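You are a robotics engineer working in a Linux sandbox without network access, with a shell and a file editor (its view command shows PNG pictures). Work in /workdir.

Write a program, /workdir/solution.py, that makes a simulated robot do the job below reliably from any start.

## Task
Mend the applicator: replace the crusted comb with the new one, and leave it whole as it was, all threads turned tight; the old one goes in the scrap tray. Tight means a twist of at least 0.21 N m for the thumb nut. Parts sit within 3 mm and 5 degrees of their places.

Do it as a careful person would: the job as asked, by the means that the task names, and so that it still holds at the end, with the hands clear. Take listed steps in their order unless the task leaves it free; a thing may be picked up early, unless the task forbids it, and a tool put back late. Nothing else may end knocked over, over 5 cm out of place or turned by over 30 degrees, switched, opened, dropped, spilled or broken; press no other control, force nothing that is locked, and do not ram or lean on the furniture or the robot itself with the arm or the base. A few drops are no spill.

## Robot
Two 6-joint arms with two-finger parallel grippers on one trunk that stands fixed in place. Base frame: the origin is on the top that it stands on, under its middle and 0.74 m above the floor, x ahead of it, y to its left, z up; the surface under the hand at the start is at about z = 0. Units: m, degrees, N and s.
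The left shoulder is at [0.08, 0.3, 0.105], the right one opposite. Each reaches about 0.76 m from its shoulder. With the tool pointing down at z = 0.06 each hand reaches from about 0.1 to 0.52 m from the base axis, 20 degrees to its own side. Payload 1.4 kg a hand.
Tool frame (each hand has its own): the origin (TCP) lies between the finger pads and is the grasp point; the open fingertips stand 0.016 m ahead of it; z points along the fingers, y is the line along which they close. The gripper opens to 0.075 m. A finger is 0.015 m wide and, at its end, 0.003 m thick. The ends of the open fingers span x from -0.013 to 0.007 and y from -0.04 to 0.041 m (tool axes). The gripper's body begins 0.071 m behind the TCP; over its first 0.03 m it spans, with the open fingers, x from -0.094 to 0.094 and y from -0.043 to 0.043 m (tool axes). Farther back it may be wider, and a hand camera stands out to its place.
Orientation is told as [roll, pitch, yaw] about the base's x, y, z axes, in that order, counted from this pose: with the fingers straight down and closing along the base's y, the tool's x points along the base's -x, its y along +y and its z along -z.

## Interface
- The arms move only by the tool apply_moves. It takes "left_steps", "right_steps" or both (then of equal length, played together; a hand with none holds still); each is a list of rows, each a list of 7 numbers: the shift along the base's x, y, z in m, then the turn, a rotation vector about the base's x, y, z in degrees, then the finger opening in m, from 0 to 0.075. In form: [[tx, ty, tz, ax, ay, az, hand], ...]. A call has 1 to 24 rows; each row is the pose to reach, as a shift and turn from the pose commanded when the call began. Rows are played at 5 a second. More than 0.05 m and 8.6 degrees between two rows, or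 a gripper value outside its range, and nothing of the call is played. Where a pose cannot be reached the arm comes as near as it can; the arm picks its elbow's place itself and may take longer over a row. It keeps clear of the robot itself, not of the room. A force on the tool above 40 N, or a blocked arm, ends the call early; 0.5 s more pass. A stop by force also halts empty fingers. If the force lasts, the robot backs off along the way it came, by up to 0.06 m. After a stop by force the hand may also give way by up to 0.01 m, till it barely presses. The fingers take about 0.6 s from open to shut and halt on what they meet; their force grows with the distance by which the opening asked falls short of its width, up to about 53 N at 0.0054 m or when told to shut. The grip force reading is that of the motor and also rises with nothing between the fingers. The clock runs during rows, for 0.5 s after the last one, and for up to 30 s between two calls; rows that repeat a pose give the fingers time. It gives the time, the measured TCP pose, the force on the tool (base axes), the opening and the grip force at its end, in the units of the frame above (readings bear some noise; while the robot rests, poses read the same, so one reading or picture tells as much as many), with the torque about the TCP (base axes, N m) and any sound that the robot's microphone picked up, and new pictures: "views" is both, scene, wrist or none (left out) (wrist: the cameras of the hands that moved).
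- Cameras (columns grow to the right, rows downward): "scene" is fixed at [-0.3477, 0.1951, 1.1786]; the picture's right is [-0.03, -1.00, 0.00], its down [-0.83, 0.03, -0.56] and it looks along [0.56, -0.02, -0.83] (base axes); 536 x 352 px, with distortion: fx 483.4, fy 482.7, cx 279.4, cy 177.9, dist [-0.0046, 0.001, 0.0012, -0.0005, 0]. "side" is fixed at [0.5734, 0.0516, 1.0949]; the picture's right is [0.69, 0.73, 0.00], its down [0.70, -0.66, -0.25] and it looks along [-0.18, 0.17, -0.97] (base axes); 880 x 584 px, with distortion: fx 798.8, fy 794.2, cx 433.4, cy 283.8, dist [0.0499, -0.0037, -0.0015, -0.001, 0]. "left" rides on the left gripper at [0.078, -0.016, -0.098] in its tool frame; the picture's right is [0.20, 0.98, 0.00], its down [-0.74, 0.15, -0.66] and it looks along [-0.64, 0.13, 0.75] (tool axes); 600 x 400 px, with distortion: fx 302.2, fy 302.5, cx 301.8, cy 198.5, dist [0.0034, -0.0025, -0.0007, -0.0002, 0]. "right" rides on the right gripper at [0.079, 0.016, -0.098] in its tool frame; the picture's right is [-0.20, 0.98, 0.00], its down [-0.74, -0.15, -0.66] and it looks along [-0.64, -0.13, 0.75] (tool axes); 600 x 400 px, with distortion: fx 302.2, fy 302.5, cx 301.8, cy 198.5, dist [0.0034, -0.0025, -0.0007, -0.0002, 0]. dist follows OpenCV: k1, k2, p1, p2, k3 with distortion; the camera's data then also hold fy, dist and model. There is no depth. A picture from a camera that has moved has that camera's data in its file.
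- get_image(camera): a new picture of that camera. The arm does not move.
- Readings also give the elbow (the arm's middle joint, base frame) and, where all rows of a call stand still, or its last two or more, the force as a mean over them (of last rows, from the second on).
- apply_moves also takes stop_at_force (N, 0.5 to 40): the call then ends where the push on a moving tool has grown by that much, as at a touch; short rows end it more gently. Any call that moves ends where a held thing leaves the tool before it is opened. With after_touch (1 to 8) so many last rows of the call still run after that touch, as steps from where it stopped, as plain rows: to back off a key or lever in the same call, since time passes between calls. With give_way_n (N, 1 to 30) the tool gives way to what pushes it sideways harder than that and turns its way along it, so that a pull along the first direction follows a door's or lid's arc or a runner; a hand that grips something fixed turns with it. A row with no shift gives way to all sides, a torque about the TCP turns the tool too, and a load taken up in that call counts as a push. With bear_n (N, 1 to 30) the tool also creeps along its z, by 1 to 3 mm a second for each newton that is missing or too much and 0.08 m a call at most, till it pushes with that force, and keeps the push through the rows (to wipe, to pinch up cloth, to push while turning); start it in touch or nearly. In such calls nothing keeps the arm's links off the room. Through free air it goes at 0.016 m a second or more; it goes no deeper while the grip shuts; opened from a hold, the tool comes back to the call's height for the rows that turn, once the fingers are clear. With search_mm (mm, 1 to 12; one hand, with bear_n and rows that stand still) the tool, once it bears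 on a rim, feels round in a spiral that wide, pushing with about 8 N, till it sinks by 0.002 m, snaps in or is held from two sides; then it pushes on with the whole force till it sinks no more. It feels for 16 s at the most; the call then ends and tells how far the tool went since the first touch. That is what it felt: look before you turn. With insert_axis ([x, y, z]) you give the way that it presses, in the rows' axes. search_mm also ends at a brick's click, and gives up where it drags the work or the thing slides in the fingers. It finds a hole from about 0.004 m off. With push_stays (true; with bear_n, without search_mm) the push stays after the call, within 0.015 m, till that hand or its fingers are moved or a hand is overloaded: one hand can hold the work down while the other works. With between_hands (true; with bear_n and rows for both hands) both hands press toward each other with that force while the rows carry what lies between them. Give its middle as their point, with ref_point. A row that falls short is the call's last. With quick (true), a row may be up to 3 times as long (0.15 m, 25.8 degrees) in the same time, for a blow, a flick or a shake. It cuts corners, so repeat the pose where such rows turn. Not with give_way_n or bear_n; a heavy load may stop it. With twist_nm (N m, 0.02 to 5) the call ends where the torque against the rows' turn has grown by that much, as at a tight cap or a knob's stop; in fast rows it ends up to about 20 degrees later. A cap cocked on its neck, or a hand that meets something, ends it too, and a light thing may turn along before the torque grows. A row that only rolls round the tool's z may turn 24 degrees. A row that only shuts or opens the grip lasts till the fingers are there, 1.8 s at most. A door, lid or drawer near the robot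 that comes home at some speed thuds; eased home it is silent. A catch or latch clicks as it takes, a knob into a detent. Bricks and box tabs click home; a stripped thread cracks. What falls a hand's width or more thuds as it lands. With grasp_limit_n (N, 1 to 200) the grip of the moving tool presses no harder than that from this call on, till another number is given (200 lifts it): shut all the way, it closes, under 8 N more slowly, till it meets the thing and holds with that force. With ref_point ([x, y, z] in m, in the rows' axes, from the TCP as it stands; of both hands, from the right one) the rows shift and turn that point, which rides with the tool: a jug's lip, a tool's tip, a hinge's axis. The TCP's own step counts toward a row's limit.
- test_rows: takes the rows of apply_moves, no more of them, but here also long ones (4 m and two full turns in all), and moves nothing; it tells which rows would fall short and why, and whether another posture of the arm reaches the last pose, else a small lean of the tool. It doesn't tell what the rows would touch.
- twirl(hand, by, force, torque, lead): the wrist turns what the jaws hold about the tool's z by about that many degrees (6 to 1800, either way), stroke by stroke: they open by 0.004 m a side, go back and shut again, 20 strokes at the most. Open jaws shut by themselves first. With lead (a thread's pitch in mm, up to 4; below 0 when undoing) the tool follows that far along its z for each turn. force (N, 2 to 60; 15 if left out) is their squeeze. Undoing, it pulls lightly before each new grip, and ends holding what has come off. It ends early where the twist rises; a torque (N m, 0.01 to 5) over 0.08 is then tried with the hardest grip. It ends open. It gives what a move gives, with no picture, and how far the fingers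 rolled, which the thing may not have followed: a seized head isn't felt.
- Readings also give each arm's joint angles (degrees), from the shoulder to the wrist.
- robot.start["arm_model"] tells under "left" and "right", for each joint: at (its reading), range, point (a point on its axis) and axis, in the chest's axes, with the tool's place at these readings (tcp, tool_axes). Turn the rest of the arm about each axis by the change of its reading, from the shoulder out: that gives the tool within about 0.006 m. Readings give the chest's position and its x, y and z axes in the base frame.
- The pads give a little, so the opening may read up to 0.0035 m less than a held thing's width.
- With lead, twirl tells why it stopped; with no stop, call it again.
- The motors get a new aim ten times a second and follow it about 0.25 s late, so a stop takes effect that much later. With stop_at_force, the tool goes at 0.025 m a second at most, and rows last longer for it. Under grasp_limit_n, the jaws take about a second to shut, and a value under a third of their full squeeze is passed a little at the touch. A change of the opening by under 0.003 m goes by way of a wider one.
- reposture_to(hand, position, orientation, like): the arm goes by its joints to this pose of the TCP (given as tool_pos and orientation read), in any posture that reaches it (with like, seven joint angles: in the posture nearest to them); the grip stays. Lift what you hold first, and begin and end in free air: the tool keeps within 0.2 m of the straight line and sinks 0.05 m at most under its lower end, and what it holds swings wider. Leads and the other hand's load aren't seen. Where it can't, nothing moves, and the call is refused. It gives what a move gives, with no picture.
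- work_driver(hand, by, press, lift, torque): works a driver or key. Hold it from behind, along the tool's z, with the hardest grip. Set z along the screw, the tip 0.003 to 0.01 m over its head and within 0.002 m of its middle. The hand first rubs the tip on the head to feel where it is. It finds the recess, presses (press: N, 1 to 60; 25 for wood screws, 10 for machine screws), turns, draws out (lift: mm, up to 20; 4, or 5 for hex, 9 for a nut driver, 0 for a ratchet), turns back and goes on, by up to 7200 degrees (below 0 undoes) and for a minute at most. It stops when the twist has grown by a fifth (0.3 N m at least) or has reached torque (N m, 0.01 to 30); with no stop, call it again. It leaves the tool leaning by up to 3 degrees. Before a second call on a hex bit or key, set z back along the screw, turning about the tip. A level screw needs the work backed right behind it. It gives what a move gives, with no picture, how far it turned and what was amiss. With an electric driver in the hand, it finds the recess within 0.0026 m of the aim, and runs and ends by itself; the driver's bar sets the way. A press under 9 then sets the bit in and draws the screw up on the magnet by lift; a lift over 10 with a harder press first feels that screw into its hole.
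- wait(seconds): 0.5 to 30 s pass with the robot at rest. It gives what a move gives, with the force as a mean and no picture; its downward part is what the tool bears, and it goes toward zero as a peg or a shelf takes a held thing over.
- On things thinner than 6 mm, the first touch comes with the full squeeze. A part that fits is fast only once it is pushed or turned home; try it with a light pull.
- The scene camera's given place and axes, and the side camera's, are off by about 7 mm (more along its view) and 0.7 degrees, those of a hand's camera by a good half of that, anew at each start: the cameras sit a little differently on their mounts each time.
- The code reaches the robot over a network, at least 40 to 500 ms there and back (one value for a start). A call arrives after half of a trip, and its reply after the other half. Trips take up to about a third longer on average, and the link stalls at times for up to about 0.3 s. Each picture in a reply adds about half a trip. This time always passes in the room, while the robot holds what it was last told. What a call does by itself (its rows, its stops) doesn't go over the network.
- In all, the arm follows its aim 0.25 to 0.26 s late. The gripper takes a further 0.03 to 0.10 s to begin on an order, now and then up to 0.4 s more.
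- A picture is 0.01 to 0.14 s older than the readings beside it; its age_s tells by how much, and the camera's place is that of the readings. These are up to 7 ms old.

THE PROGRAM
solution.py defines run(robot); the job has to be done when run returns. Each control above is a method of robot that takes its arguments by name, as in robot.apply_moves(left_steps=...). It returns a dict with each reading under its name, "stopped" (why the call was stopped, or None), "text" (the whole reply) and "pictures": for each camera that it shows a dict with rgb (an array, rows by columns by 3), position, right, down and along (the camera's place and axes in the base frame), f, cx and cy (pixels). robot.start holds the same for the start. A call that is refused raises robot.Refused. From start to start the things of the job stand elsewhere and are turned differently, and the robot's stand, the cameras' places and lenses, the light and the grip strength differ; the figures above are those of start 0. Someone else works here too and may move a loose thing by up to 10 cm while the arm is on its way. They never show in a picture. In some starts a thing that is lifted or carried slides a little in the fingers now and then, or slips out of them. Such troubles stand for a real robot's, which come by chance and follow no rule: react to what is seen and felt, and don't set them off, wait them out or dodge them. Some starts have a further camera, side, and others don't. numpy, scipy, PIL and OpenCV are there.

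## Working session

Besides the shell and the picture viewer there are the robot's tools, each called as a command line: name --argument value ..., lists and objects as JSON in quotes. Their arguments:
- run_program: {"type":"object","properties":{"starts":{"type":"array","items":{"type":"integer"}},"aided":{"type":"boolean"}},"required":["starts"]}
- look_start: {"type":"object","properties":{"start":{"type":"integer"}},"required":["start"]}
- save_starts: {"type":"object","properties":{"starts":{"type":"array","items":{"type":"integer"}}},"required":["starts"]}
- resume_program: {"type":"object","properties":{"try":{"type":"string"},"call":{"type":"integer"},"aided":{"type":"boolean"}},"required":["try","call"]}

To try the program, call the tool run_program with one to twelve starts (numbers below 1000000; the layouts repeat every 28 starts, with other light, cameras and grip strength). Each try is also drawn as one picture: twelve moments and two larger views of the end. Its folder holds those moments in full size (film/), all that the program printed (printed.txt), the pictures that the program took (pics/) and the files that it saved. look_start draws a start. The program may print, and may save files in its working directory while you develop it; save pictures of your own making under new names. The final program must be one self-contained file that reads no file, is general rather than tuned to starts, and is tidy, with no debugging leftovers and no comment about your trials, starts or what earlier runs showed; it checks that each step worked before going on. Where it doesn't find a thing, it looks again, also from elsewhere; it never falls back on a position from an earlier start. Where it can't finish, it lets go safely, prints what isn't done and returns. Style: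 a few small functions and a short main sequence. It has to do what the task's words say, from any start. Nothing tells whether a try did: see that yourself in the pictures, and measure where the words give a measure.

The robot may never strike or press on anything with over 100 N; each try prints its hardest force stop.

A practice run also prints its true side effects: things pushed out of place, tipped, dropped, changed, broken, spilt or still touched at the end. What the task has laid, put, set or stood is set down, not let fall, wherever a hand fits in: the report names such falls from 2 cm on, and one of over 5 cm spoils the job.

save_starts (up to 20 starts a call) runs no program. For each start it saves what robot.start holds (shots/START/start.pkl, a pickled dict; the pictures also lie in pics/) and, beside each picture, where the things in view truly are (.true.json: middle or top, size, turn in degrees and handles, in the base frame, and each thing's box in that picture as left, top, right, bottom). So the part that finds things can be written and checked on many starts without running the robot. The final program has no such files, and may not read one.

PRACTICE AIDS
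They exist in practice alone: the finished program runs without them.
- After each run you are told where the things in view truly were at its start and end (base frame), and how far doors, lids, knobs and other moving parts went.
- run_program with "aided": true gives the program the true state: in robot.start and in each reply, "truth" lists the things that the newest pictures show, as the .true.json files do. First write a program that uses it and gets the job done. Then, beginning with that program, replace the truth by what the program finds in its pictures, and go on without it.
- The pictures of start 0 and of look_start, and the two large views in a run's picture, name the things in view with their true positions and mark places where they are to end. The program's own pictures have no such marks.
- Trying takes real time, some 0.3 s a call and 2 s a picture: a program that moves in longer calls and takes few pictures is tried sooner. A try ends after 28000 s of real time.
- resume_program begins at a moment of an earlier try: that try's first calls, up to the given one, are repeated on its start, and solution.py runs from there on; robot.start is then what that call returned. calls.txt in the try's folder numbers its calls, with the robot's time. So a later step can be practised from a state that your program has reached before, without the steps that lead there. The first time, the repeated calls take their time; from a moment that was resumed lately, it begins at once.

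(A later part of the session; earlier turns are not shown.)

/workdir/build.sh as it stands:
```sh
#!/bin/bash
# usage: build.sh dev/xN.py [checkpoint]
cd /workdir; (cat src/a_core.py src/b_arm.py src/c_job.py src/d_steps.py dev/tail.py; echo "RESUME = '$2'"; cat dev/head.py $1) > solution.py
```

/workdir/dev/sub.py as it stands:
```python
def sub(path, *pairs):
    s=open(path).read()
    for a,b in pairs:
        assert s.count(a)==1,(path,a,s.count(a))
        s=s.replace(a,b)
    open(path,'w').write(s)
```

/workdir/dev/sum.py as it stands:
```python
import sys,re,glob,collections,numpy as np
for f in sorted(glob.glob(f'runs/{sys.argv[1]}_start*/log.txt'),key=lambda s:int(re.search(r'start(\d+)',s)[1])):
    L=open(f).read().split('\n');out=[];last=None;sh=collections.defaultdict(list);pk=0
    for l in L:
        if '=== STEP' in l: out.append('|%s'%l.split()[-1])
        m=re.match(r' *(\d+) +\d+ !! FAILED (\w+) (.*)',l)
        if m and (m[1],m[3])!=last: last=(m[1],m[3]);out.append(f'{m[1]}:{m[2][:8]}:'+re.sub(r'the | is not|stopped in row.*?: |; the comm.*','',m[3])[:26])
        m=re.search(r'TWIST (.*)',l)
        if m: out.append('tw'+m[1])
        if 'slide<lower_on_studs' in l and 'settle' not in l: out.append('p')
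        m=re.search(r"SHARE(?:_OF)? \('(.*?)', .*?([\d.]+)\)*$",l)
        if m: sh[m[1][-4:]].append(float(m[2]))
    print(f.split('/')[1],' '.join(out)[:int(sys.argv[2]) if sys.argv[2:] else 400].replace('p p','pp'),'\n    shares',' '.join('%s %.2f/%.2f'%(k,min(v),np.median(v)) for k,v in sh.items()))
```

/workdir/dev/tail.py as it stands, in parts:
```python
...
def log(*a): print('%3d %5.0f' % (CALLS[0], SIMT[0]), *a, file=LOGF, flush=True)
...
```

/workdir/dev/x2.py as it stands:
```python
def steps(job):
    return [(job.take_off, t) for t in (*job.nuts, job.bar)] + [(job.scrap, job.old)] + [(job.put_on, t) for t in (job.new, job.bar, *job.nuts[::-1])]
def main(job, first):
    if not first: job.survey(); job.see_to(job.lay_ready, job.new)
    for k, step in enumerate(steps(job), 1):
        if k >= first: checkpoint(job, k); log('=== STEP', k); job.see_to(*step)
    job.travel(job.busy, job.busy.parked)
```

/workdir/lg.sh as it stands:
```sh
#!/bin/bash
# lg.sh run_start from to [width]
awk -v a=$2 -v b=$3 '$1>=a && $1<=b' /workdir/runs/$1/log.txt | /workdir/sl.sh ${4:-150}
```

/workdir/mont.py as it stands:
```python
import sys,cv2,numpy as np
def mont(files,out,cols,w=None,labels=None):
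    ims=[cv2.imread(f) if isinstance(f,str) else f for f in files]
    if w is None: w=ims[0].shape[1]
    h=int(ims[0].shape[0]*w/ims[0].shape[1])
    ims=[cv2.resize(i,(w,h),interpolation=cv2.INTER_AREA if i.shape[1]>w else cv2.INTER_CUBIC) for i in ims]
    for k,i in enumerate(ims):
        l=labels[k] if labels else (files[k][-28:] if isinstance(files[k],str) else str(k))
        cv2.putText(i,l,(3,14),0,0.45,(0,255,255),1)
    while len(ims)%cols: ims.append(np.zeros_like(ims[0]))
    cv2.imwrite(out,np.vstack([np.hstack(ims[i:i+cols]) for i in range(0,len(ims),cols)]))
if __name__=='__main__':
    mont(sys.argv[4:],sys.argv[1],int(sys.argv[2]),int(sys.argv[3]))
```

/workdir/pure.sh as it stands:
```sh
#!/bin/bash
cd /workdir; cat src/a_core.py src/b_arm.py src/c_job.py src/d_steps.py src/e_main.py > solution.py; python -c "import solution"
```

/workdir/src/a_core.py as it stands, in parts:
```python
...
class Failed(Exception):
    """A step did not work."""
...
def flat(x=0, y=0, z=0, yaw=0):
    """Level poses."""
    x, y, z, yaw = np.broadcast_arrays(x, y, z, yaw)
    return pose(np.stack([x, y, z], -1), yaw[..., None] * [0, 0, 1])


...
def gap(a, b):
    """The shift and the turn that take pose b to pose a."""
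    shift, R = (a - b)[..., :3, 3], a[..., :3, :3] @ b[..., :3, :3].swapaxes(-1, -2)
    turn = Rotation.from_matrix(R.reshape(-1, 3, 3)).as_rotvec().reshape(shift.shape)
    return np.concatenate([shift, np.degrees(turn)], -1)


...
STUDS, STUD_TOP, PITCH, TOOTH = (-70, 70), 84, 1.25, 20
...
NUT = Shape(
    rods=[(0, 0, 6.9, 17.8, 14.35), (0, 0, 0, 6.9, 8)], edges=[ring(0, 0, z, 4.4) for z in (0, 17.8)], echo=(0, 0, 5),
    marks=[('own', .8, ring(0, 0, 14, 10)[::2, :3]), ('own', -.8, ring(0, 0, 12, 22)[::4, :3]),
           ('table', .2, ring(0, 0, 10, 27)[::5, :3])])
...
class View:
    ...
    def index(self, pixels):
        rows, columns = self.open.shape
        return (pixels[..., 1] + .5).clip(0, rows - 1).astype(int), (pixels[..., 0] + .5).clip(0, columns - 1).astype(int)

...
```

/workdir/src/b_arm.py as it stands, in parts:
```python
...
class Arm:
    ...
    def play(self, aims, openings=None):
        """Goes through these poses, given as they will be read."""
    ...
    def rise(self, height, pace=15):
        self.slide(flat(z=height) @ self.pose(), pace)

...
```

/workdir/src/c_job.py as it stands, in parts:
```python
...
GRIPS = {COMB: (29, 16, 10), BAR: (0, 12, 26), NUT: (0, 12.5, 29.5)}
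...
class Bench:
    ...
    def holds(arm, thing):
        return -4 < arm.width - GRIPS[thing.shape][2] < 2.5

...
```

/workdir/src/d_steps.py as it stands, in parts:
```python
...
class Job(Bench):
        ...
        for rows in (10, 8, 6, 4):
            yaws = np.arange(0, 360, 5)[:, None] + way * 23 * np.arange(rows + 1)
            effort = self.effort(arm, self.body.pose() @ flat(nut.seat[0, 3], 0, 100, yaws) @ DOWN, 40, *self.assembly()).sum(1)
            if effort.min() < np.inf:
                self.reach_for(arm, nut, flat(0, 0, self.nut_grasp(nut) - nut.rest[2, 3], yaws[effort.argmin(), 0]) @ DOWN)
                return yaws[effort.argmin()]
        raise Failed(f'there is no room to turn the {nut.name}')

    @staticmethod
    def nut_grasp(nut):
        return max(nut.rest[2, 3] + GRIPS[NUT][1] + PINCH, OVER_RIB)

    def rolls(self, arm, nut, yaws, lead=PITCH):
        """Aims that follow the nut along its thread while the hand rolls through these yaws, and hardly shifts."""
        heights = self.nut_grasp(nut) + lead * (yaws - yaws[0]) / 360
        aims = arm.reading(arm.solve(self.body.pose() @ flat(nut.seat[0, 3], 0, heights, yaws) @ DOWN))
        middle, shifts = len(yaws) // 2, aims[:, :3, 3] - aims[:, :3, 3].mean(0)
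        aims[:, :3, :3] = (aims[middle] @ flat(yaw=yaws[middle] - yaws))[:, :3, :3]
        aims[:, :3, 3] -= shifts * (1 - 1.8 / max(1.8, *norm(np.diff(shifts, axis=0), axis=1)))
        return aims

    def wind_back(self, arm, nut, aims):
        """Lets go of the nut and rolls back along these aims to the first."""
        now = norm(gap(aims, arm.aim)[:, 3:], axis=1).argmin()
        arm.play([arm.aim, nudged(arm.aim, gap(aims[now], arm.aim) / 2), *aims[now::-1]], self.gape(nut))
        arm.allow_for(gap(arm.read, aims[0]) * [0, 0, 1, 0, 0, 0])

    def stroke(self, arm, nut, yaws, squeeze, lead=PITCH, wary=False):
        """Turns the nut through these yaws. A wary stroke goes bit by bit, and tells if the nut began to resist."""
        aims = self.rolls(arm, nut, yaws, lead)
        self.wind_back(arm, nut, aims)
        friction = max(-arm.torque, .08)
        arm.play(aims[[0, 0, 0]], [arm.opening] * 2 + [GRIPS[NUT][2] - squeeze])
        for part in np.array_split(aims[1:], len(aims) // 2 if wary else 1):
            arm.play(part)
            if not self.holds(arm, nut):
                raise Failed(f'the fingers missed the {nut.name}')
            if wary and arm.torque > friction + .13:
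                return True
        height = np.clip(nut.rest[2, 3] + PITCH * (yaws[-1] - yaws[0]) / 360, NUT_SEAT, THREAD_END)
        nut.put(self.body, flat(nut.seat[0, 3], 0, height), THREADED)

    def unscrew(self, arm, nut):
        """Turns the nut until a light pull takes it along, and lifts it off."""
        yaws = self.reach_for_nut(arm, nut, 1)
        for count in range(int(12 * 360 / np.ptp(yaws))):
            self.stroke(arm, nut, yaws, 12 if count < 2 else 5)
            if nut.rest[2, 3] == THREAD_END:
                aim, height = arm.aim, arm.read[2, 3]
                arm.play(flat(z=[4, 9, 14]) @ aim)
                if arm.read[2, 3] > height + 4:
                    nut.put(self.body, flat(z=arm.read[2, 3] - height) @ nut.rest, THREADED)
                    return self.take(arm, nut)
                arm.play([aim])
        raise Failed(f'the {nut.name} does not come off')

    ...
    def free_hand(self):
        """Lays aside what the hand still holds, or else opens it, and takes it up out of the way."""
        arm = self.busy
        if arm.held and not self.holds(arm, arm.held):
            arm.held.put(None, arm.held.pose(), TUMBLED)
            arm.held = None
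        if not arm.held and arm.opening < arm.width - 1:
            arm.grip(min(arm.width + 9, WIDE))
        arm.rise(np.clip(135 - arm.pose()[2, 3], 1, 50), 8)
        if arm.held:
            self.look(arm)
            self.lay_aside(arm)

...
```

run_program --starts '[43,23,27,31,34,25,32,29]'

```text
start 43: the program ran to its end; ended at 839 s after 456 calls; force stops 0; side effects: none; picture: runs/024_start43/film.png
truly, at the start (base frame, m): new comb middle [0.279, 0.329, 0.011], turned -143.0 degrees; clamp bar middle [0.368, 0.127, 0.066], turned -135.0 degrees; thumb nut middle [0.417, 0.177, 0.081], turned -135.0 degrees; thumb nut middle [0.318, 0.078, 0.081], turned -135.0 degrees; crusted comb middle [0.363, 0.132, 0.066], turned -135.0 degrees; comb scrap top [0.583, 0.364, 0.004], turned -135.0 degrees; duct tape middle [0.262, -0.474, 0.024], turned -135.0 degrees; scrap tray middle [0.583, 0.364, 0.015], turned -135.0 degrees; applicator leaflet middle [0.519, -0.155, 0.133], turned -138.0 degrees
truly, at the end (base frame, m): new comb middle [0.364, 0.131, 0.066], turned -135.0 degrees; clamp bar middle [0.369, 0.127, 0.066], turned -135.0 degrees; thumb nut middle [0.417, 0.177, 0.081], turned -167.0 degrees; thumb nut middle [0.318, 0.078, 0.081], turned -70.0 degrees; crusted comb middle [0.583, 0.364, 0.015], turned 45.0 degrees; comb scrap top [0.583, 0.364, 0.004], turned -135.0 degrees; duct tape middle [0.262, -0.474, 0.024], turned -135.0 degrees; applicator leaflet middle [0.519, -0.155, 0.133], turned -138.0 degrees; scrap tray middle [0.583, 0.364, 0.015], turned -135.0 degrees

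start 23: the program ran to its end; ended at 800 s after 457 calls; force stops 0; side effects: none; picture: runs/024_start23/film.png
truly, at the start (base frame, m): new comb middle [0.161, -0.055, 0.011], turned 22.0 degrees; clamp bar middle [0.368, 0.127, 0.066], turned -135.0 degrees; thumb nut middle [0.417, 0.177, 0.081], turned -135.0 degrees; thumb nut middle [0.318, 0.078, 0.081], turned -135.0 degrees; crusted comb middle [0.363, 0.132, 0.066], turned -135.0 degrees; comb scrap top [0.583, 0.364, 0.004], turned -135.0 degrees; duct tape middle [0.262, -0.474, 0.024], turned -135.0 degrees; scrap tray middle [0.583, 0.364, 0.015], turned -135.0 degrees; applicator leaflet middle [0.51, -0.128, 0.133], turned -127.0 degrees
truly, at the end (base frame, m): new comb middle [0.363, 0.131, 0.066], turned -135.0 degrees; clamp bar middle [0.367, 0.127, 0.066], turned -135.0 degrees; thumb nut middle [0.417, 0.177, 0.081], turned -180.0 degrees; thumb nut middle [0.318, 0.078, 0.081], turned -85.0 degrees; crusted comb middle [0.58, 0.357, 0.015], turned 44.0 degrees; comb scrap top [0.583, 0.364, 0.004], turned -135.0 degrees; duct tape middle [0.262, -0.474, 0.024], turned -135.0 degrees; applicator leaflet middle [0.51, -0.128, 0.133], turned -127.0 degrees; scrap tray middle [0.583, 0.364, 0.015], turned -135.0 degrees

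start 27: the program ran to its end; ended at 718 s after 449 calls; force stops 0; side effects: none; picture: runs/024_start27/film.png
truly, at the start (base frame, m): new comb middle [0.189, -0.076, 0.011], turned 144.0 degrees; clamp bar middle [0.297, 0.127, 0.066], turned -135.0 degrees; thumb nut middle [0.346, 0.177, 0.081], turned -135.0 degrees; thumb nut middle [0.247, 0.078, 0.081], turned -135.0 degrees; crusted comb middle [0.293, 0.132, 0.066], turned -135.0 degrees; comb scrap top [0.513, 0.364, 0.004], turned -135.0 degrees; scrap tray middle [0.513, 0.364, 0.015], turned -135.0 degrees; duct tape middle [0.191, -0.474, 0.024], turned -135.0 degrees; applicator leaflet middle [0.515, -0.12, 0.133], turned -135.0 degrees
truly, at the end (base frame, m): new comb middle [0.293, 0.131, 0.066], turned -135.0 degrees; clamp bar middle [0.297, 0.126, 0.066], turned -135.0 degrees; thumb nut middle [0.346, 0.177, 0.081], turned -72.0 degrees; thumb nut middle [0.247, 0.078, 0.081], turned -37.0 degrees; crusted comb middle [0.519, 0.365, 0.015], turned 45.0 degrees; comb scrap top [0.513, 0.364, 0.004], turned -135.0 degrees; duct tape middle [0.191, -0.474, 0.024], turned -135.0 degrees; applicator leaflet middle [0.515, -0.12, 0.133], turned -135.0 degrees; scrap tray middle [0.513, 0.364, 0.015], turned -135.0 degrees

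start 31: the program ran to its end; ended at 895 s after 504 calls; force stops 0; side effects: none; picture: runs/024_start31/film.png
truly, at the start (base frame, m): new comb middle [0.188, -0.15, 0.011], turned -37.0 degrees; clamp bar middle [0.297, 0.057, 0.066], turned -135.0 degrees; thumb nut middle [0.346, 0.106, 0.081], turned -135.0 degrees; thumb nut middle [0.247, 0.007, 0.081], turned -135.0 degrees; crusted comb middle [0.293, 0.061, 0.066], turned -135.0 degrees; comb scrap top [0.513, 0.293, 0.004], turned -135.0 degrees; scrap tray middle [0.513, 0.293, 0.015], turned -135.0 degrees; applicator leaflet middle [0.539, -0.172, 0.133], turned -132.0 degrees; duct tape middle [0.191, -0.544, 0.024], turned -135.0 degrees
truly, at the end (base frame, m): new comb middle [0.294, 0.061, 0.066], turned -135.0 degrees; clamp bar middle [0.297, 0.056, 0.066], turned -135.0 degrees; thumb nut middle [0.346, 0.106, 0.081], turned -158.0 degrees; thumb nut middle [0.247, 0.007, 0.081], turned -48.0 degrees; crusted comb middle [0.516, 0.295, 0.015], turned 45.0 degrees; comb scrap top [0.513, 0.293, 0.004], turned -135.0 degrees; applicator leaflet middle [0.539, -0.172, 0.133], turned -132.0 degrees; duct tape middle [0.191, -0.544, 0.024], turned -135.0 degrees; scrap tray middle [0.513, 0.293, 0.015], turned -135.0 degrees

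start 34: the program ran to its end; ended at 689 s after 462 calls; force stops 0; side effects: none; picture: runs/024_start34/film.png
truly, at the start (base frame, m): new comb middle [0.186, -0.055, 0.011], turned 131.0 degrees; clamp bar middle [0.32, 0.2, 0.066], turned -90.0 degrees; thumb nut middle [0.32, 0.27, 0.081], turned -90.0 degrees; thumb nut middle [0.32, 0.13, 0.081], turned -90.0 degrees; crusted comb middle [0.314, 0.2, 0.066], turned -90.0 degrees; comb scrap top [0.305, 0.52, 0.004], turned -90.0 degrees; applicator leaflet middle [0.602, 0.14, 0.133], turned -108.0 degrees; scrap tray middle [0.305, 0.52, 0.015], turned -90.0 degrees; duct tape middle [0.67, -0.3, 0.024], turned -90.0 degrees
truly, at the end (base frame, m): new comb middle [0.314, 0.199, 0.066], turned -89.0 degrees; clamp bar middle [0.321, 0.199, 0.066], turned -90.0 degrees; thumb nut middle [0.32, 0.27, 0.081], turned -3.0 degrees; thumb nut middle [0.32, 0.13, 0.081], turned -72.0 degrees; crusted comb middle [0.305, 0.523, 0.015], turned 90.0 degrees; comb scrap top [0.305, 0.52, 0.004], turned -90.0 degrees; scrap tray middle [0.305, 0.52, 0.015], turned -90.0 degrees; duct tape middle [0.67, -0.3, 0.024], turned -90.0 degrees

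start 25: the program ran to its end; ended at 800 s after 509 calls; force stops 0; side effects: none; picture: runs/024_start25/film.png
truly, at the start (base frame, m): new comb middle [0.325, -0.228, 0.011], turned -68.0 degrees; clamp bar middle [0.27, 0.15, 0.066], turned -90.0 degrees; thumb nut middle [0.27, 0.22, 0.081], turned -90.0 degrees; thumb nut middle [0.27, 0.08, 0.081], turned -90.0 degrees; crusted comb middle [0.264, 0.15, 0.066], turned -90.0 degrees; comb scrap top [0.255, 0.47, 0.004], turned -90.0 degrees; applicator leaflet middle [0.555, 0.119, 0.133], turned -102.0 degrees; duct tape middle [0.62, -0.35, 0.024], turned -90.0 degrees; scrap tray middle [0.255, 0.47, 0.015], turned -90.0 degrees; work gloves middle [0.609, 0.598, 0.013], turned -98.0 degrees
truly, at the end (base frame, m): new comb middle [0.265, 0.151, 0.066], turned -90.0 degrees; clamp bar middle [0.271, 0.151, 0.066], turned -90.0 degrees; thumb nut middle [0.27, 0.22, 0.081], turned -44.0 degrees; thumb nut middle [0.27, 0.08, 0.081], turned -33.0 degrees; crusted comb middle [0.26, 0.47, 0.015], turned 90.0 degrees; comb scrap top [0.255, 0.47, 0.004], turned -90.0 degrees; scrap tray middle [0.255, 0.47, 0.015], turned -90.0 degrees; duct tape middle [0.62, -0.35, 0.024], turned -90.0 degrees; applicator leaflet middle [0.555, 0.119, 0.133], turned -102.0 degrees

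start 32: the program ran to its end; ended at 791 s after 542 calls; force stops 0; side effects: none; picture: runs/024_start32/film.png
truly, at the start (base frame, m): new comb middle [0.226, 0.17, 0.011], turned -97.0 degrees; clamp bar middle [0.368, 0.127, 0.066], turned -135.0 degrees; thumb nut middle [0.417, 0.177, 0.081], turned -135.0 degrees; thumb nut middle [0.318, 0.078, 0.081], turned -135.0 degrees; crusted comb middle [0.363, 0.132, 0.066], turned -135.0 degrees; comb scrap top [0.583, 0.364, 0.004], turned -135.0 degrees; scrap tray middle [0.583, 0.364, 0.015], turned -135.0 degrees; applicator leaflet middle [0.484, -0.084, 0.133], turned -144.0 degrees; duct tape middle [0.262, -0.474, 0.024], turned -135.0 degrees
truly, at the end (base frame, m): new comb middle [0.364, 0.131, 0.066], turned -135.0 degrees; clamp bar middle [0.368, 0.127, 0.066], turned -135.0 degrees; thumb nut middle [0.417, 0.177, 0.081], turned 151.0 degrees; thumb nut middle [0.318, 0.078, 0.081], turned -99.0 degrees; crusted comb middle [0.576, 0.364, 0.015], turned 45.0 degrees; comb scrap top [0.583, 0.364, 0.004], turned -135.0 degrees; applicator leaflet middle [0.484, -0.084, 0.133], turned -144.0 degrees; duct tape middle [0.262, -0.474, 0.024], turned -135.0 degrees; scrap tray middle [0.583, 0.364, 0.015], turned -135.0 degrees

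start 29: the program ran to its end; ended at 731 s after 474 calls; force stops 0; side effects: none; picture: runs/024_start29/film.png
truly, at the start (base frame, m): new comb middle [0.215, 0.008, 0.011], turned 156.0 degrees; clamp bar middle [0.403, 0.163, 0.066], turned -135.0 degrees; thumb nut middle [0.453, 0.212, 0.081], turned -135.0 degrees; thumb nut middle [0.354, 0.113, 0.081], turned -135.0 degrees; crusted comb middle [0.399, 0.167, 0.066], turned -135.0 degrees; comb scrap top [0.619, 0.4, 0.004], turned -135.0 degrees; duct tape middle [0.297, -0.438, 0.024], turned -135.0 degrees; scrap tray middle [0.619, 0.4, 0.015], turned -135.0 degrees; applicator leaflet middle [0.656, -0.034, 0.133], turned -137.0 degrees
truly, at the end (base frame, m): new comb middle [0.399, 0.167, 0.066], turned -135.0 degrees; clamp bar middle [0.402, 0.162, 0.066], turned -135.0 degrees; thumb nut middle [0.453, 0.212, 0.081], turned -64.0 degrees; thumb nut middle [0.354, 0.113, 0.081], turned -160.0 degrees; crusted comb middle [0.618, 0.399, 0.015], turned 46.0 degrees; comb scrap top [0.619, 0.4, 0.004], turned -135.0 degrees; duct tape middle [0.297, -0.438, 0.024], turned -135.0 degrees; applicator leaflet middle [0.656, -0.034, 0.133], turned -137.0 degrees; scrap tray middle [0.619, 0.4, 0.015], turned -135.0 degrees
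```

```bash
cd /workdir; python dev/sum.py 024 600 | grep -v shares
```

```text
024_start23 |1 |2 |3 |4 |5 p |6 p |7 p tw0.62 |8 p tw0.48 
024_start25 |1 |2 |3 |4 |5 p |6 p |7 p 344:screw_do:held thing left tool tw0.47 |8 p tw0.49 
024_start27 |1 |2 |3 |4 |5 p |6 p |7 p tw0.51 |8 p tw0.46 
024_start29 |1 |2 |3 |4 |5 p |6 p |7 p tw0.46 |8 p tw0.52 
024_start31 |1 |2 |3 |4 |5 p |6 p |7 p 319:screw_do:held thing left tool 345:screw_do:fingers missed second nut 346:free_han:held thing left tool 347:free_han:held thing left tool tw0.5 |8 p tw0.47 
024_start32 |1 90:unscrew:arm fell short |2 |3 |4 |5 pp |6 274:take:clamp bar in hand 275:free_han:held thing left tool p |7 p tw0.48 |8 p tw0.45 
024_start34 |1 |2 |3 |4 |5 pp p |6 p |7 p tw0.45 |8 p tw0.5 
024_start43 |1 |2 |3 |4 |5 p |6 p |7 p tw0.45 |8 p tw0.49 
```

```bash
cd /workdir; cat sl.sh; ./lg.sh 024_start25 332 345 135 | grep -v fit; echo; ./lg.sh 024_start31 305 320 135| grep -v fit;  ./lg.sh 024_start31 338 348 135| grep -v fit; echo; ./lg.sh 024_start32 88 90 330 | head -3; ./lg.sh 024_start32 269 276 150
```

```text
#!/bin/bash
# compact log
sed -E 's/ +/ /g; s/\[ /[/g; s/ \]/]/g; s/<f//g; s/ j \[[^]]*\]//; s/ off \[[^]]*\]//; s/merit -?[0-9]+ //; s/ [0-9.]+s$//; s/lower_on_studs/L/; s/, / /g' | cut -c1-${1:-200}
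332 521 l wind_back<stroke<screw_down 13 at [273.9 75.6 95.3] err [2.4 -1.1 -0.6 -0.1 0.3 -0.6] F [2.7 -1.6 0.4] Mz -0.01 w 38.2 0.1 
333 522 l stroke<screw_down 3 at [272.3 77.2 95.1] err [0.8 0.5 -0.8 -0.1 0.6 -0.2] F [-0.5 -0.6 -1.0] Mz 0.0 w 28.6 29.8 
334 523 l stroke<screw_down 2 at [271.7 76.8 94.4] err [0.2 0.2 -1.3 0. 0.5 0.] F [-3.8 1.9 -1.7] Mz 0.06 w 28.6 29.6 
335 525 l stroke<screw_down 2 at [271.7 75.4 94.9] err [0.2 -1.3 -0.7 -0.2 0.7 0.3] F [1.1 -1.6 0.3] Mz 0.08 w 28.4 28.8 
336 526 l stroke<screw_down 2 at [272.2 76. 94.3] err [0.7 -0.7 -1. 0.4 0.9 0.6] F [-2.7 0.4 0.4] Mz 0.05 w 28.4 28.5 
337 527 l stroke<screw_down 2 at [271.4 76.2 94.9] err [-0.1 -0.5 -0.3 0.7 0.8 0.3] F [2.6 -5.5 1.1] Mz 0.08 w 28.4 28.1 
338 528 l stroke<screw_down 2 at [271.4 77.1 94.8] err [-0.1 0.4 -0.2 0.8 0.9 0.1] F [-0.4 -0.3 -0.2] Mz 0.05 w 28.4 28.7 
339 531 l wind_back<stroke<screw_down 13 at [274.1 75.6 96.4] err [2.6 -1.1 0.5 -0.4 0.4 -0.6] F [2.5 -1.6 0.1] Mz -0.02 w 38.6 0.1 
340 533 l stroke<screw_down 3 at [272.4 76.6 95.7] err [0.9 -0.1 -0.2 -0. 0.6 -0.4] F [-2.3 2.1 0.6] Mz 0.06 w 29.1 30.7 
341 534 l stroke<screw_down 2 at [271.5 77. 95.4] err [-0. 0.4 -0.3 0.1 1. 0.] F [-4.6 1.2 -1.1] Mz 0.04 w 29.1 30.5 
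342 535 l stroke<screw_down 2 at [270.5 76.2 95.2] err [-1. -0.5 -0.4 0.5 0.8 0.1] F [-3.7 3.5 -0.6] Mz 0.09 w 29.1 30.2 
343 536 l stroke<screw_down 2 at [272.1 73.8 95.3] err [0.6 -2.9 -0.1 0.1 0.6 0.7] F [-2.4 0.1 0.4] Mz 0.08 w 28.6 28.7 
344 537 l stroke<screw_down 2 at [266.1 63.5 95.3] err [-5.4 -13.1 0.1 -2. 1.7 0.5] F [1.5 -1.5 0.9] Mz 0.03 w 27.5 0.0 stopped in row 
344 537 !! FAILED screw_down stopped in row 2 (left hand): the held thing left the tool; the commanded pose is now the measured one
344 537 !! FAILED put_on stopped in row 2 (left hand): the held thing left the tool; the commanded pose is now the measured one
344 537 > free_hand
345 538 l gripree_hand 1 at [265.8 63.9 95.1] err [-0.3 0.4 -0.2 0.1 0.1 -0.1] F [0.3 0.1 -0.5] Mz 0.04 w 36.7 0.1 

305 523 l stroke<screw_down 2 at [245.1 6.6 95.9] err [-1.2 -0.6 0.7 1. 0.1 0.7] F [0.8 -3.2 2.3] Mz 0.05 w 29.3 26.0 
306 524 l stroke<screw_down 2 at [245.7 7.3 95.3] err [-0.6 0. 0.2 0.7 0. 0.5] F [0.0 1.5 -0.2] Mz 0.11 w 29.3 25.9 
307 528 l wind_back<stroke<screw_down 13 at [246.3 5.4 95.6] err [-0.1 -1.8 -0.6 -0.4 0. -0.] F [2.8 -2.5 1.5] Mz -0.03 w 38.1 0.0 
308 529 l stroke<screw_down 3 at [244.8 6.3 95.6] err [-1.6 -0.9 -0.5 -0.2 0.5 -0.] F [2.4 -0.4 0.1] Mz 0.01 w 28.6 26.2 
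309 530 l stroke<screw_down 2 at [244.4 7.7 95.] err [-1.9 0.4 -0.8 0. 0.9 0.1] F [-5.7 4.8 -0.2] Mz 0.06 w 28.6 26.0 
310 532 l stroke<screw_down 2 at [244.1 6.8 95.3] err [-2.2 -0.5 -0.3 0.4 1. 0.3] F [2.1 -3.1 2.3] Mz 0.08 w 28.6 26.0 
311 533 l stroke<screw_down 2 at [244.7 7.3 95.] err [-1.6 -0. -0.4 1.1 0.7 0.8] F [-1.2 1.2 0.1] Mz 0.05 w 28.6 26.0 
312 534 l stroke<screw_down 2 at [245.4 7. 95.2] err [-0.9 -0.2 0. 1.2 0.1 0.5] F [1.6 -4.5 2.4] Mz 0.07 w 28.6 25.6 
313 536 l stroke<screw_down 2 at [245.4 6.9 95.] err [-0.9 -0.3 -0.1 1. -0.1 0.7] F [0.1 0.2 -0.6] Mz 0.08 w 28.6 25.7 
314 539 l wind_back<stroke<screw_down 13 at [247. 5.7 95.4] err [0.6 -1.5 -0.7 -0.3 0.4 -0.1] F [3.8 -3.5 0.7] Mz -0.04 w 38.3 0.0 
315 541 l stroke<screw_down 3 at [244.9 6.8 95.] err [-1.5 -0.4 -1.1 0.1 0.3 -0.1] F [-2.2 2.1 -0.3] Mz -0.07 w 28.8 25.9 
316 542 l stroke<screw_down 2 at [244.8 6.7 95.4] err [-1.5 -0.5 -0.5 0. 0.5 0.] F [-1.9 2.9 -2.1] Mz 0.02 w 29.4 26.6 
317 543 l stroke<screw_down 2 at [244.4 7.1 95.1] err [-1.9 -0.1 -0.5 0.6 0.6 0.6] F [-3.7 5.8 -0.6] Mz 0.11 w 28.7 25.8 
318 544 l stroke<screw_down 2 at [244.7 5.2 95.5] err [-1.6 -2.1 0. 0.5 0.5 0.8] F [-2.1 3.1 0.3] Mz 0.1 w 28.7 24.4 
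319 546 l stroke<screw_down 2 at [237. -6.3 94.3] err [-9.2 -13.4 -1. -1.7 1.5 0.5] F [-1.2 1.0 -0.7] Mz 0.02 w 24.1 0.0 stopped in row
319 546 !! FAILED screw_down stopped in row 2 (left hand): the held thing left the tool; the commanded pose is now the measured one
319 546 !! FAILED put_on stopped in row 2 (left hand): the held thing left the tool; the commanded pose is now the measured one
319 546 > free_hand
320 548 l slide<riseree_hand 6 at [237. -5.6 135.6] err [-0. 0.8 0.6 -0. -0.2 -0.1] F [-0.5 2.1 -1.7] Mz 0.01 w 24.1 0.0 
320 548 > find_again second nut
320 548 > find second nut
320 548 > recognise second nut
338 614 SHARE_OF ('brass' 19 np.float64(1.0))
338 614 SHARE ('second nut' np.float64(0.53))
339 616 l slide<settle<reach_for 2 at [246.7 7.2 96.8] err [0.5 0.4 1. -0.3 -0. 0.2] F [1.2 -1.2 1.0] Mz 0.01 w 39.0 0.0 
340 616 SHARE_OF ('brass' 19 np.float64(1.0))
340 616 SHARE ('second nut' np.float64(0.48))
341 618 l slide<settle<reach_for 1 at [246.2 7.4 96.6] err [-0.1 0.6 0.5 -0.2 -0. 0.2] F [0.6 0.2 0.7] Mz -0.02 w 39.0 0.1 
342 619 l wind_back<stroke<screw_down 3 at [246. 6.7 94.9] err [-0.3 -0. -1.3 -0.2 0.3 0.2] F [-0.8 1.0 -1.6] Mz -0.02 w 39.0 0.1 
343 621 l stroke<screw_down 3 at [245.2 7.3 95.5] err [-1.1 0.6 -0.8 0.1 0. 0.2] F [1.6 -1.4 -0.4] Mz 0.04 w 28.8 25.6 
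344 622 l stroke<screw_down 2 at [247.6 7.4 95.3] err [1.3 0.5 -0.8 -0. -0. 1.9] F [-3.4 2.3 0.8] Mz 0.19 w 29.5 28.6 
345 623 l stroke<screw_down 2 at [255.5 1. 96.2] err [9.1 -5.7 -0. -1.7 -1.7 1.3] F [-1.4 2.7 -2.1] Mz 0.08 w 24.3 3.2 
345 623 !! FAILED screw_down the fingers missed the second nut
345 623 !! FAILED put_on the fingers missed the second nut
345 623 > free_hand
346 624 l slide<riseree_hand 6 at [257. 0.3 96.7] err [1.7 -0.9 -38.3 -0. -0.6 -0.1] F [1.5 -1.5 1.3] Mz 0.02 w 25.8 1.4 stopped in row
346 624 !! FAILED free_hand stopped in row 1 (left hand): the held thing left the tool; the commanded pose is now the measured one
346 624 > free_hand
347 625 l slide<riseree_hand 5 at [259.7 -1.6 96.6] err [2.8 -2.1 -38.5 -0.4 -0.7 0.] F [1.0 -2.0 1.1] Mz 0.03 w 25.2 0.0 stopped in ro
347 625 !! FAILED free_hand stopped in row 1 (left hand): the held thing left the tool; the commanded pose is now the measured one
347 625 > free_hand
348 627 l slide<riseree_hand 5 at [258.8 -0.2 135.6] err [-0.8 1.4 0.6 -0. 0.1 0.1] F [-1.1 2.9 -1.8] Mz -0.02 w 25.2 0.2 
348 627 > find_again second nut
348 627 > find second nut
348 627 > recognise second nut

 88 141 l stroke<unscrew 3 at [417.3 175.7 98.2] err [-0.7 -1.2 -0.8 0.4 0.2 0.1] F [-0.6 1.2 -0.3] Mz 0.04 w 28.6 47.9 
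 89 143 l stroke<unscrew 4 at [417.7 177.5 98.5] err [-0.2 0.6 -0.8 -0. 0.7 -0.6] F [-7.8 3.1 -0.6] Mz -0.07 w 28.6 47.3 
 90 144 l unscrew<take_off 3 at [418.1 177.4 98.6] err [0.2 0.5 -14.8 -0.1 0.4 -0.7] F [2.7 -1.2 -0.9] Mz -0.01 w 28.6 47.6 {'left hand out of reach approached as far as the arm can': 'row 2 (row 2: joint 4 at its end (1 is at the shoulder); short by 0.007 m and 0.0 degrees)'}
269 432 l slide<settle<reach_for 2 at [357.4 449.7 22.8] err [-0.2 -0.1 2.7 0.1 -0.1 -0.] F [-4.2 -1.2 -0.1] Mz 0.01 w 40.2 0.1 
270 432 fit clamp bar 1 n 200 share 0.74 change [0.8 -0.4 -0.2 -0.1 0.2 0.2] local [376.2 454.6 0. -0.4 0.1 -164.7]
270 432 SHARE_OF ('dark' 36 np.float64(0.93))
270 432 SHARE ('clamp bar' np.float64(0.75))
271 433 l slide<settle<reach_for 1 at [357.4 449.8 22.8] err [0.3 0.4 2.6 0.1 -0.3 0.1] F [-1.4 0.0 1.2] Mz 0.03 w 40.2 0.0 
271 433 > take clamp bar
272 434 l grip<take 1 at [357.6 449.1 21.8] err [0.5 -0.2 1.6 0. -0.2 0.2] F [-0.4 -0.4 0.8] Mz 0.0 w 25.1 54.9 
273 436 l slide<rise<take 6 at [358.5 449.4 63.] err [1. 0.3 -3.6 -0.3 0.6 0.] F [-1.1 -0.6 -0.7] Mz -0.02 w 0.0 41.6 
274 436 !! FAILED take the clamp bar is not in the hand
274 436 !! FAILED put_on the clamp bar is not in the hand
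274 436 > free_hand
275 436 l slide<riseree_hand 6 at [358.9 449.7 63.] err [0.8 0.5 -50.1 0. -0.1 0.] F [1.2 1.0 0.9] Mz -0.01 w 0.0 42.5 stopped in row 1 (left hand): t
275 436 !! FAILED free_hand stopped in row 1 (left hand): the held thing left the tool; the commanded pose is now the measured one
275 436 > free_hand
276 438 l slide<riseree_hand 7 at [358.9 448.5 110.6] err [-0. -1.2 -2.3 -0.1 0.2 0.] F [-1.3 -0.6 -2.3] Mz -0.02 w 0.0 41.7 
276 438 > find_again clamp bar
276 438 > find clamp bar
276 438 > recognise clamp bar
```

```bash
cd /workdir; cat > dev/tq.py <<'E'
import re,glob,sys,numpy as np
free=[];off=[]
for f in sorted(g for a in sys.argv[1:] for g in glob.glob(f'runs/{a}_start*/log.txt')):
    seq=[];o=f.split('/')[1][2:]
    for l in open(f):
        m=re.search(r' l (\S+) (\d+) at.*err \[(.*?)\].*Mz (\S+) w (\S+) (\S+)',l)
        if m and m[1].startswith('wind_back<stroke<screw'):fr=max(-float(m[4]),.08)
        if m and m[1].startswith('stroke<screw') and m[2]=='2':seq.append((float(m[4])-fr,np.hypot(*map(float,m[3].split()[:2]))))
        if 'TWIST' in l:
            tw=float(l.split()[-1]);o+=' |%s %s>%.2f'%(len(seq),' '.join('%d/%.0f'%(100*a,b) for a,b in seq[-3:]),tw)
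            if tw>.3:free+=[s[0] for s in seq[:-3]];off+=[s[1] for s in seq[:-3]];seq=[]
    print(o)
print(len(free),np.percentile(free,[50,90,99,99.7]).round(2),np.percentile(off,[50,90,99,99.7]).round(1))
E
python dev/tq.py 021 024
```

```text
1_start1
1_start10 |48 -5/1 3/0 35/1>0.50 |49 0/1 0/2 27/1>0.60
1_start12
1_start24 |48 2/1 6/1 37/2>0.50 |48 5/1 -3/1 26/1>0.44
1_start3 |48 -2/1 6/1 27/2>0.44
1_start4 |51 -2/13 13/2 15/6>0.48
1_start8
1_start9
4_start23 |49 2/1 8/2 35/0>0.62 |48 -4/0 0/1 17/2>0.48
4_start25 |51 -5/14 -8/2 26/4>0.47 |49 2/3 0/2 30/2>0.49
4_start27 |48 3/2 8/0 23/1>0.51 |48 3/1 0/0 32/2>0.46
4_start29 |48 0/1 3/1 31/2>0.46 |49 3/1 5/1 43/1>0.52
4_start31 |52 11/1 0/11 20/1>0.50 |48 -2/1 -2/1 32/4>0.47
4_start32 |48 0/1 6/2 25/5>0.48 |48 0/1 -2/1 20/0>0.45
4_start34 |48 2/1 5/1 25/3>0.45 |48 0/0 3/1 28/1>0.50
4_start43 |48 0/1 3/2 19/2>0.45 |48 5/1 0/2 15/1>0.49
1004 [0.   0.03 0.05 0.06] [1.1 2.1 2.9 3.2]
```

```bash
cd /workdir; python - <<'E'
exec(open('dev/sub.py').read())
s=open('src/d_steps.py').read()
sub('src/d_steps.py',
(s[s.index("    def stroke("):s.index("        height = np.clip(nut.rest[2, 3] + PITCH")],
'''    @staticmethod
    def resists(arm, aims, friction):
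        """Rolls through these aims. A nut that does not follow takes a twist, or pushes the hand aside."""
        with suppress(Failed):
            arm.play(aims)
            return arm.torque > friction + .08 or norm(gap(arm.read, arm.aim)[:2]) > 4.5
        return True

    def stroke(self, arm, nut, yaws, squeeze, lead=PITCH, wary=False):
        """Turns the nut through these yaws. A wary stroke goes bit by bit, and tells if the nut began to resist."""
        aims = self.rolls(arm, nut, yaws, lead)
        self.wind_back(arm, nut, aims)
        friction = max(-arm.torque, .08)
        arm.play(aims[[0, 0, 0]], [arm.opening] * 2 + [GRIPS[NUT][2] - squeeze])
        if not wary:
            arm.play(aims[1:])
        elif any(self.resists(arm, part, friction) for part in np.array_split(aims[1:], len(aims) // 2)):
            return True
        if not self.holds(arm, nut):
            raise Failed(f'the fingers missed the {nut.name}')
'''),
("arm.play(flat(z=[4, 9, 14]) @ aim)","arm.rise(14, 5)"),
("""        if not arm.held and arm.opening < arm.width - 1:
""","""        if not arm.held:
"""))
E
grep -n "stroke<screw_down 3" runs/024_start23/log.txt | head -2 | cut -c1-200; ./lg.sh 024_start23 196 240 150 | grep -A3 "> take crusted"; ls runs/021_start9/fit25*.jpg runs/021_start12/fit25*.jpg
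```

```text
402:257   466 l wind_back<stroke<screw_down 3 at [321.1  78.5 100.2] err [ 0.7  0.2  0.6 -0.4 -0.1  0.1] F [-2.2, 1.5, -0.4] Mz -0.07 w 38.0 0.0 j [ 71.7  89.7 104.4]   
549:374   656 l wind_back<stroke<screw_down 3 at [417.6 177.4  97.8] err [-1.4 -0.2 -1.5  0.2  0.6 -0.1] F [2.1, -0.4, 0.6] Mz 0.01 w 38.8 0.0 j [ 73.1  90.1 108.8]   
runs/021_start12/fit250.jpg
runs/021_start12/fit252.jpg
runs/021_start12/fit255.jpg
runs/021_start12/fit257.jpg
runs/021_start9/fit250.jpg
runs/021_start9/fit252.jpg
runs/021_start9/fit254.jpg
runs/021_start9/fit256.jpg
```

```bash
cd /workdir; python mont.py tmp/m.png 2 560 runs/021_start9/fit250.jpg runs/021_start12/fit230.jpg runs/021_start12/fit255.jpg runs/024_start23/fit$(grep -A8 "> take crusted" runs/024_start23/log.txt | grep "fit crusted" | head -1 | awk '{print $1}').jpg; grep -A3 "> take crusted" runs/024_start2{3,5,7}/log.txt | grep rise | cut -c30-190
```

```text
  306 l slide<rise<take 6 at [403.7 120.2 118.5] err [-0.8 -0.4 -5.5  0.   0.3 -0.1] F [-6.0, 3.7, -5.1] Mz -0.04 w 9.3 55.4 j [  83.6   81.8 -109.2]   
  303 l slide<rise<take 6 at [302.1 146.6 116.4] err [ 1.7 -0.1 -6.7  0.3  0.3 -0. ] F [-0.2, -0.1, -2.0] Mz -0.02 w 9.5 51.7 j [ 75.6  89.2 -51.5]   
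  284 l slide<rise<take 6 at [313.  104.4 119.6] err [ 0.2  1.5 -5.9  0.7  0.7  0. ] F [-3.0, 3.8, -3.3] Mz 0.02 w 9.3 57.3 j [ 74.2  90.1 -89.5]   
```

View /workdir/tmp/m.png

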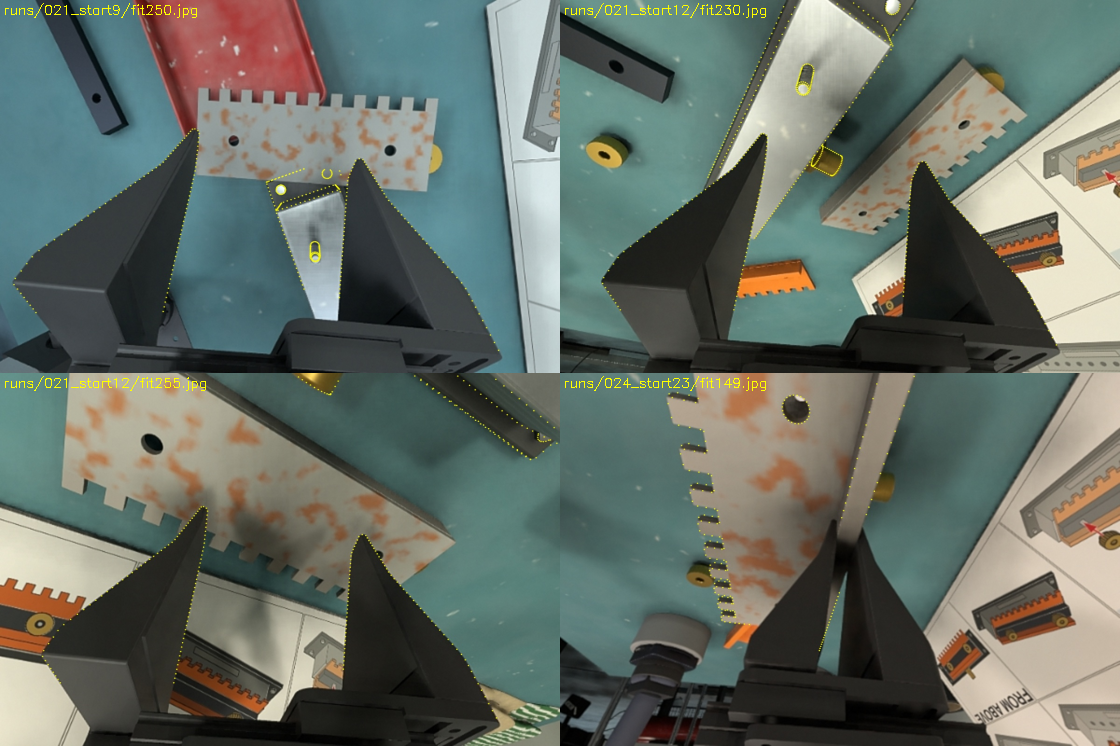

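```bash
cd /workdir; ./build.sh dev/x2.py
```

```text
(no output)
```

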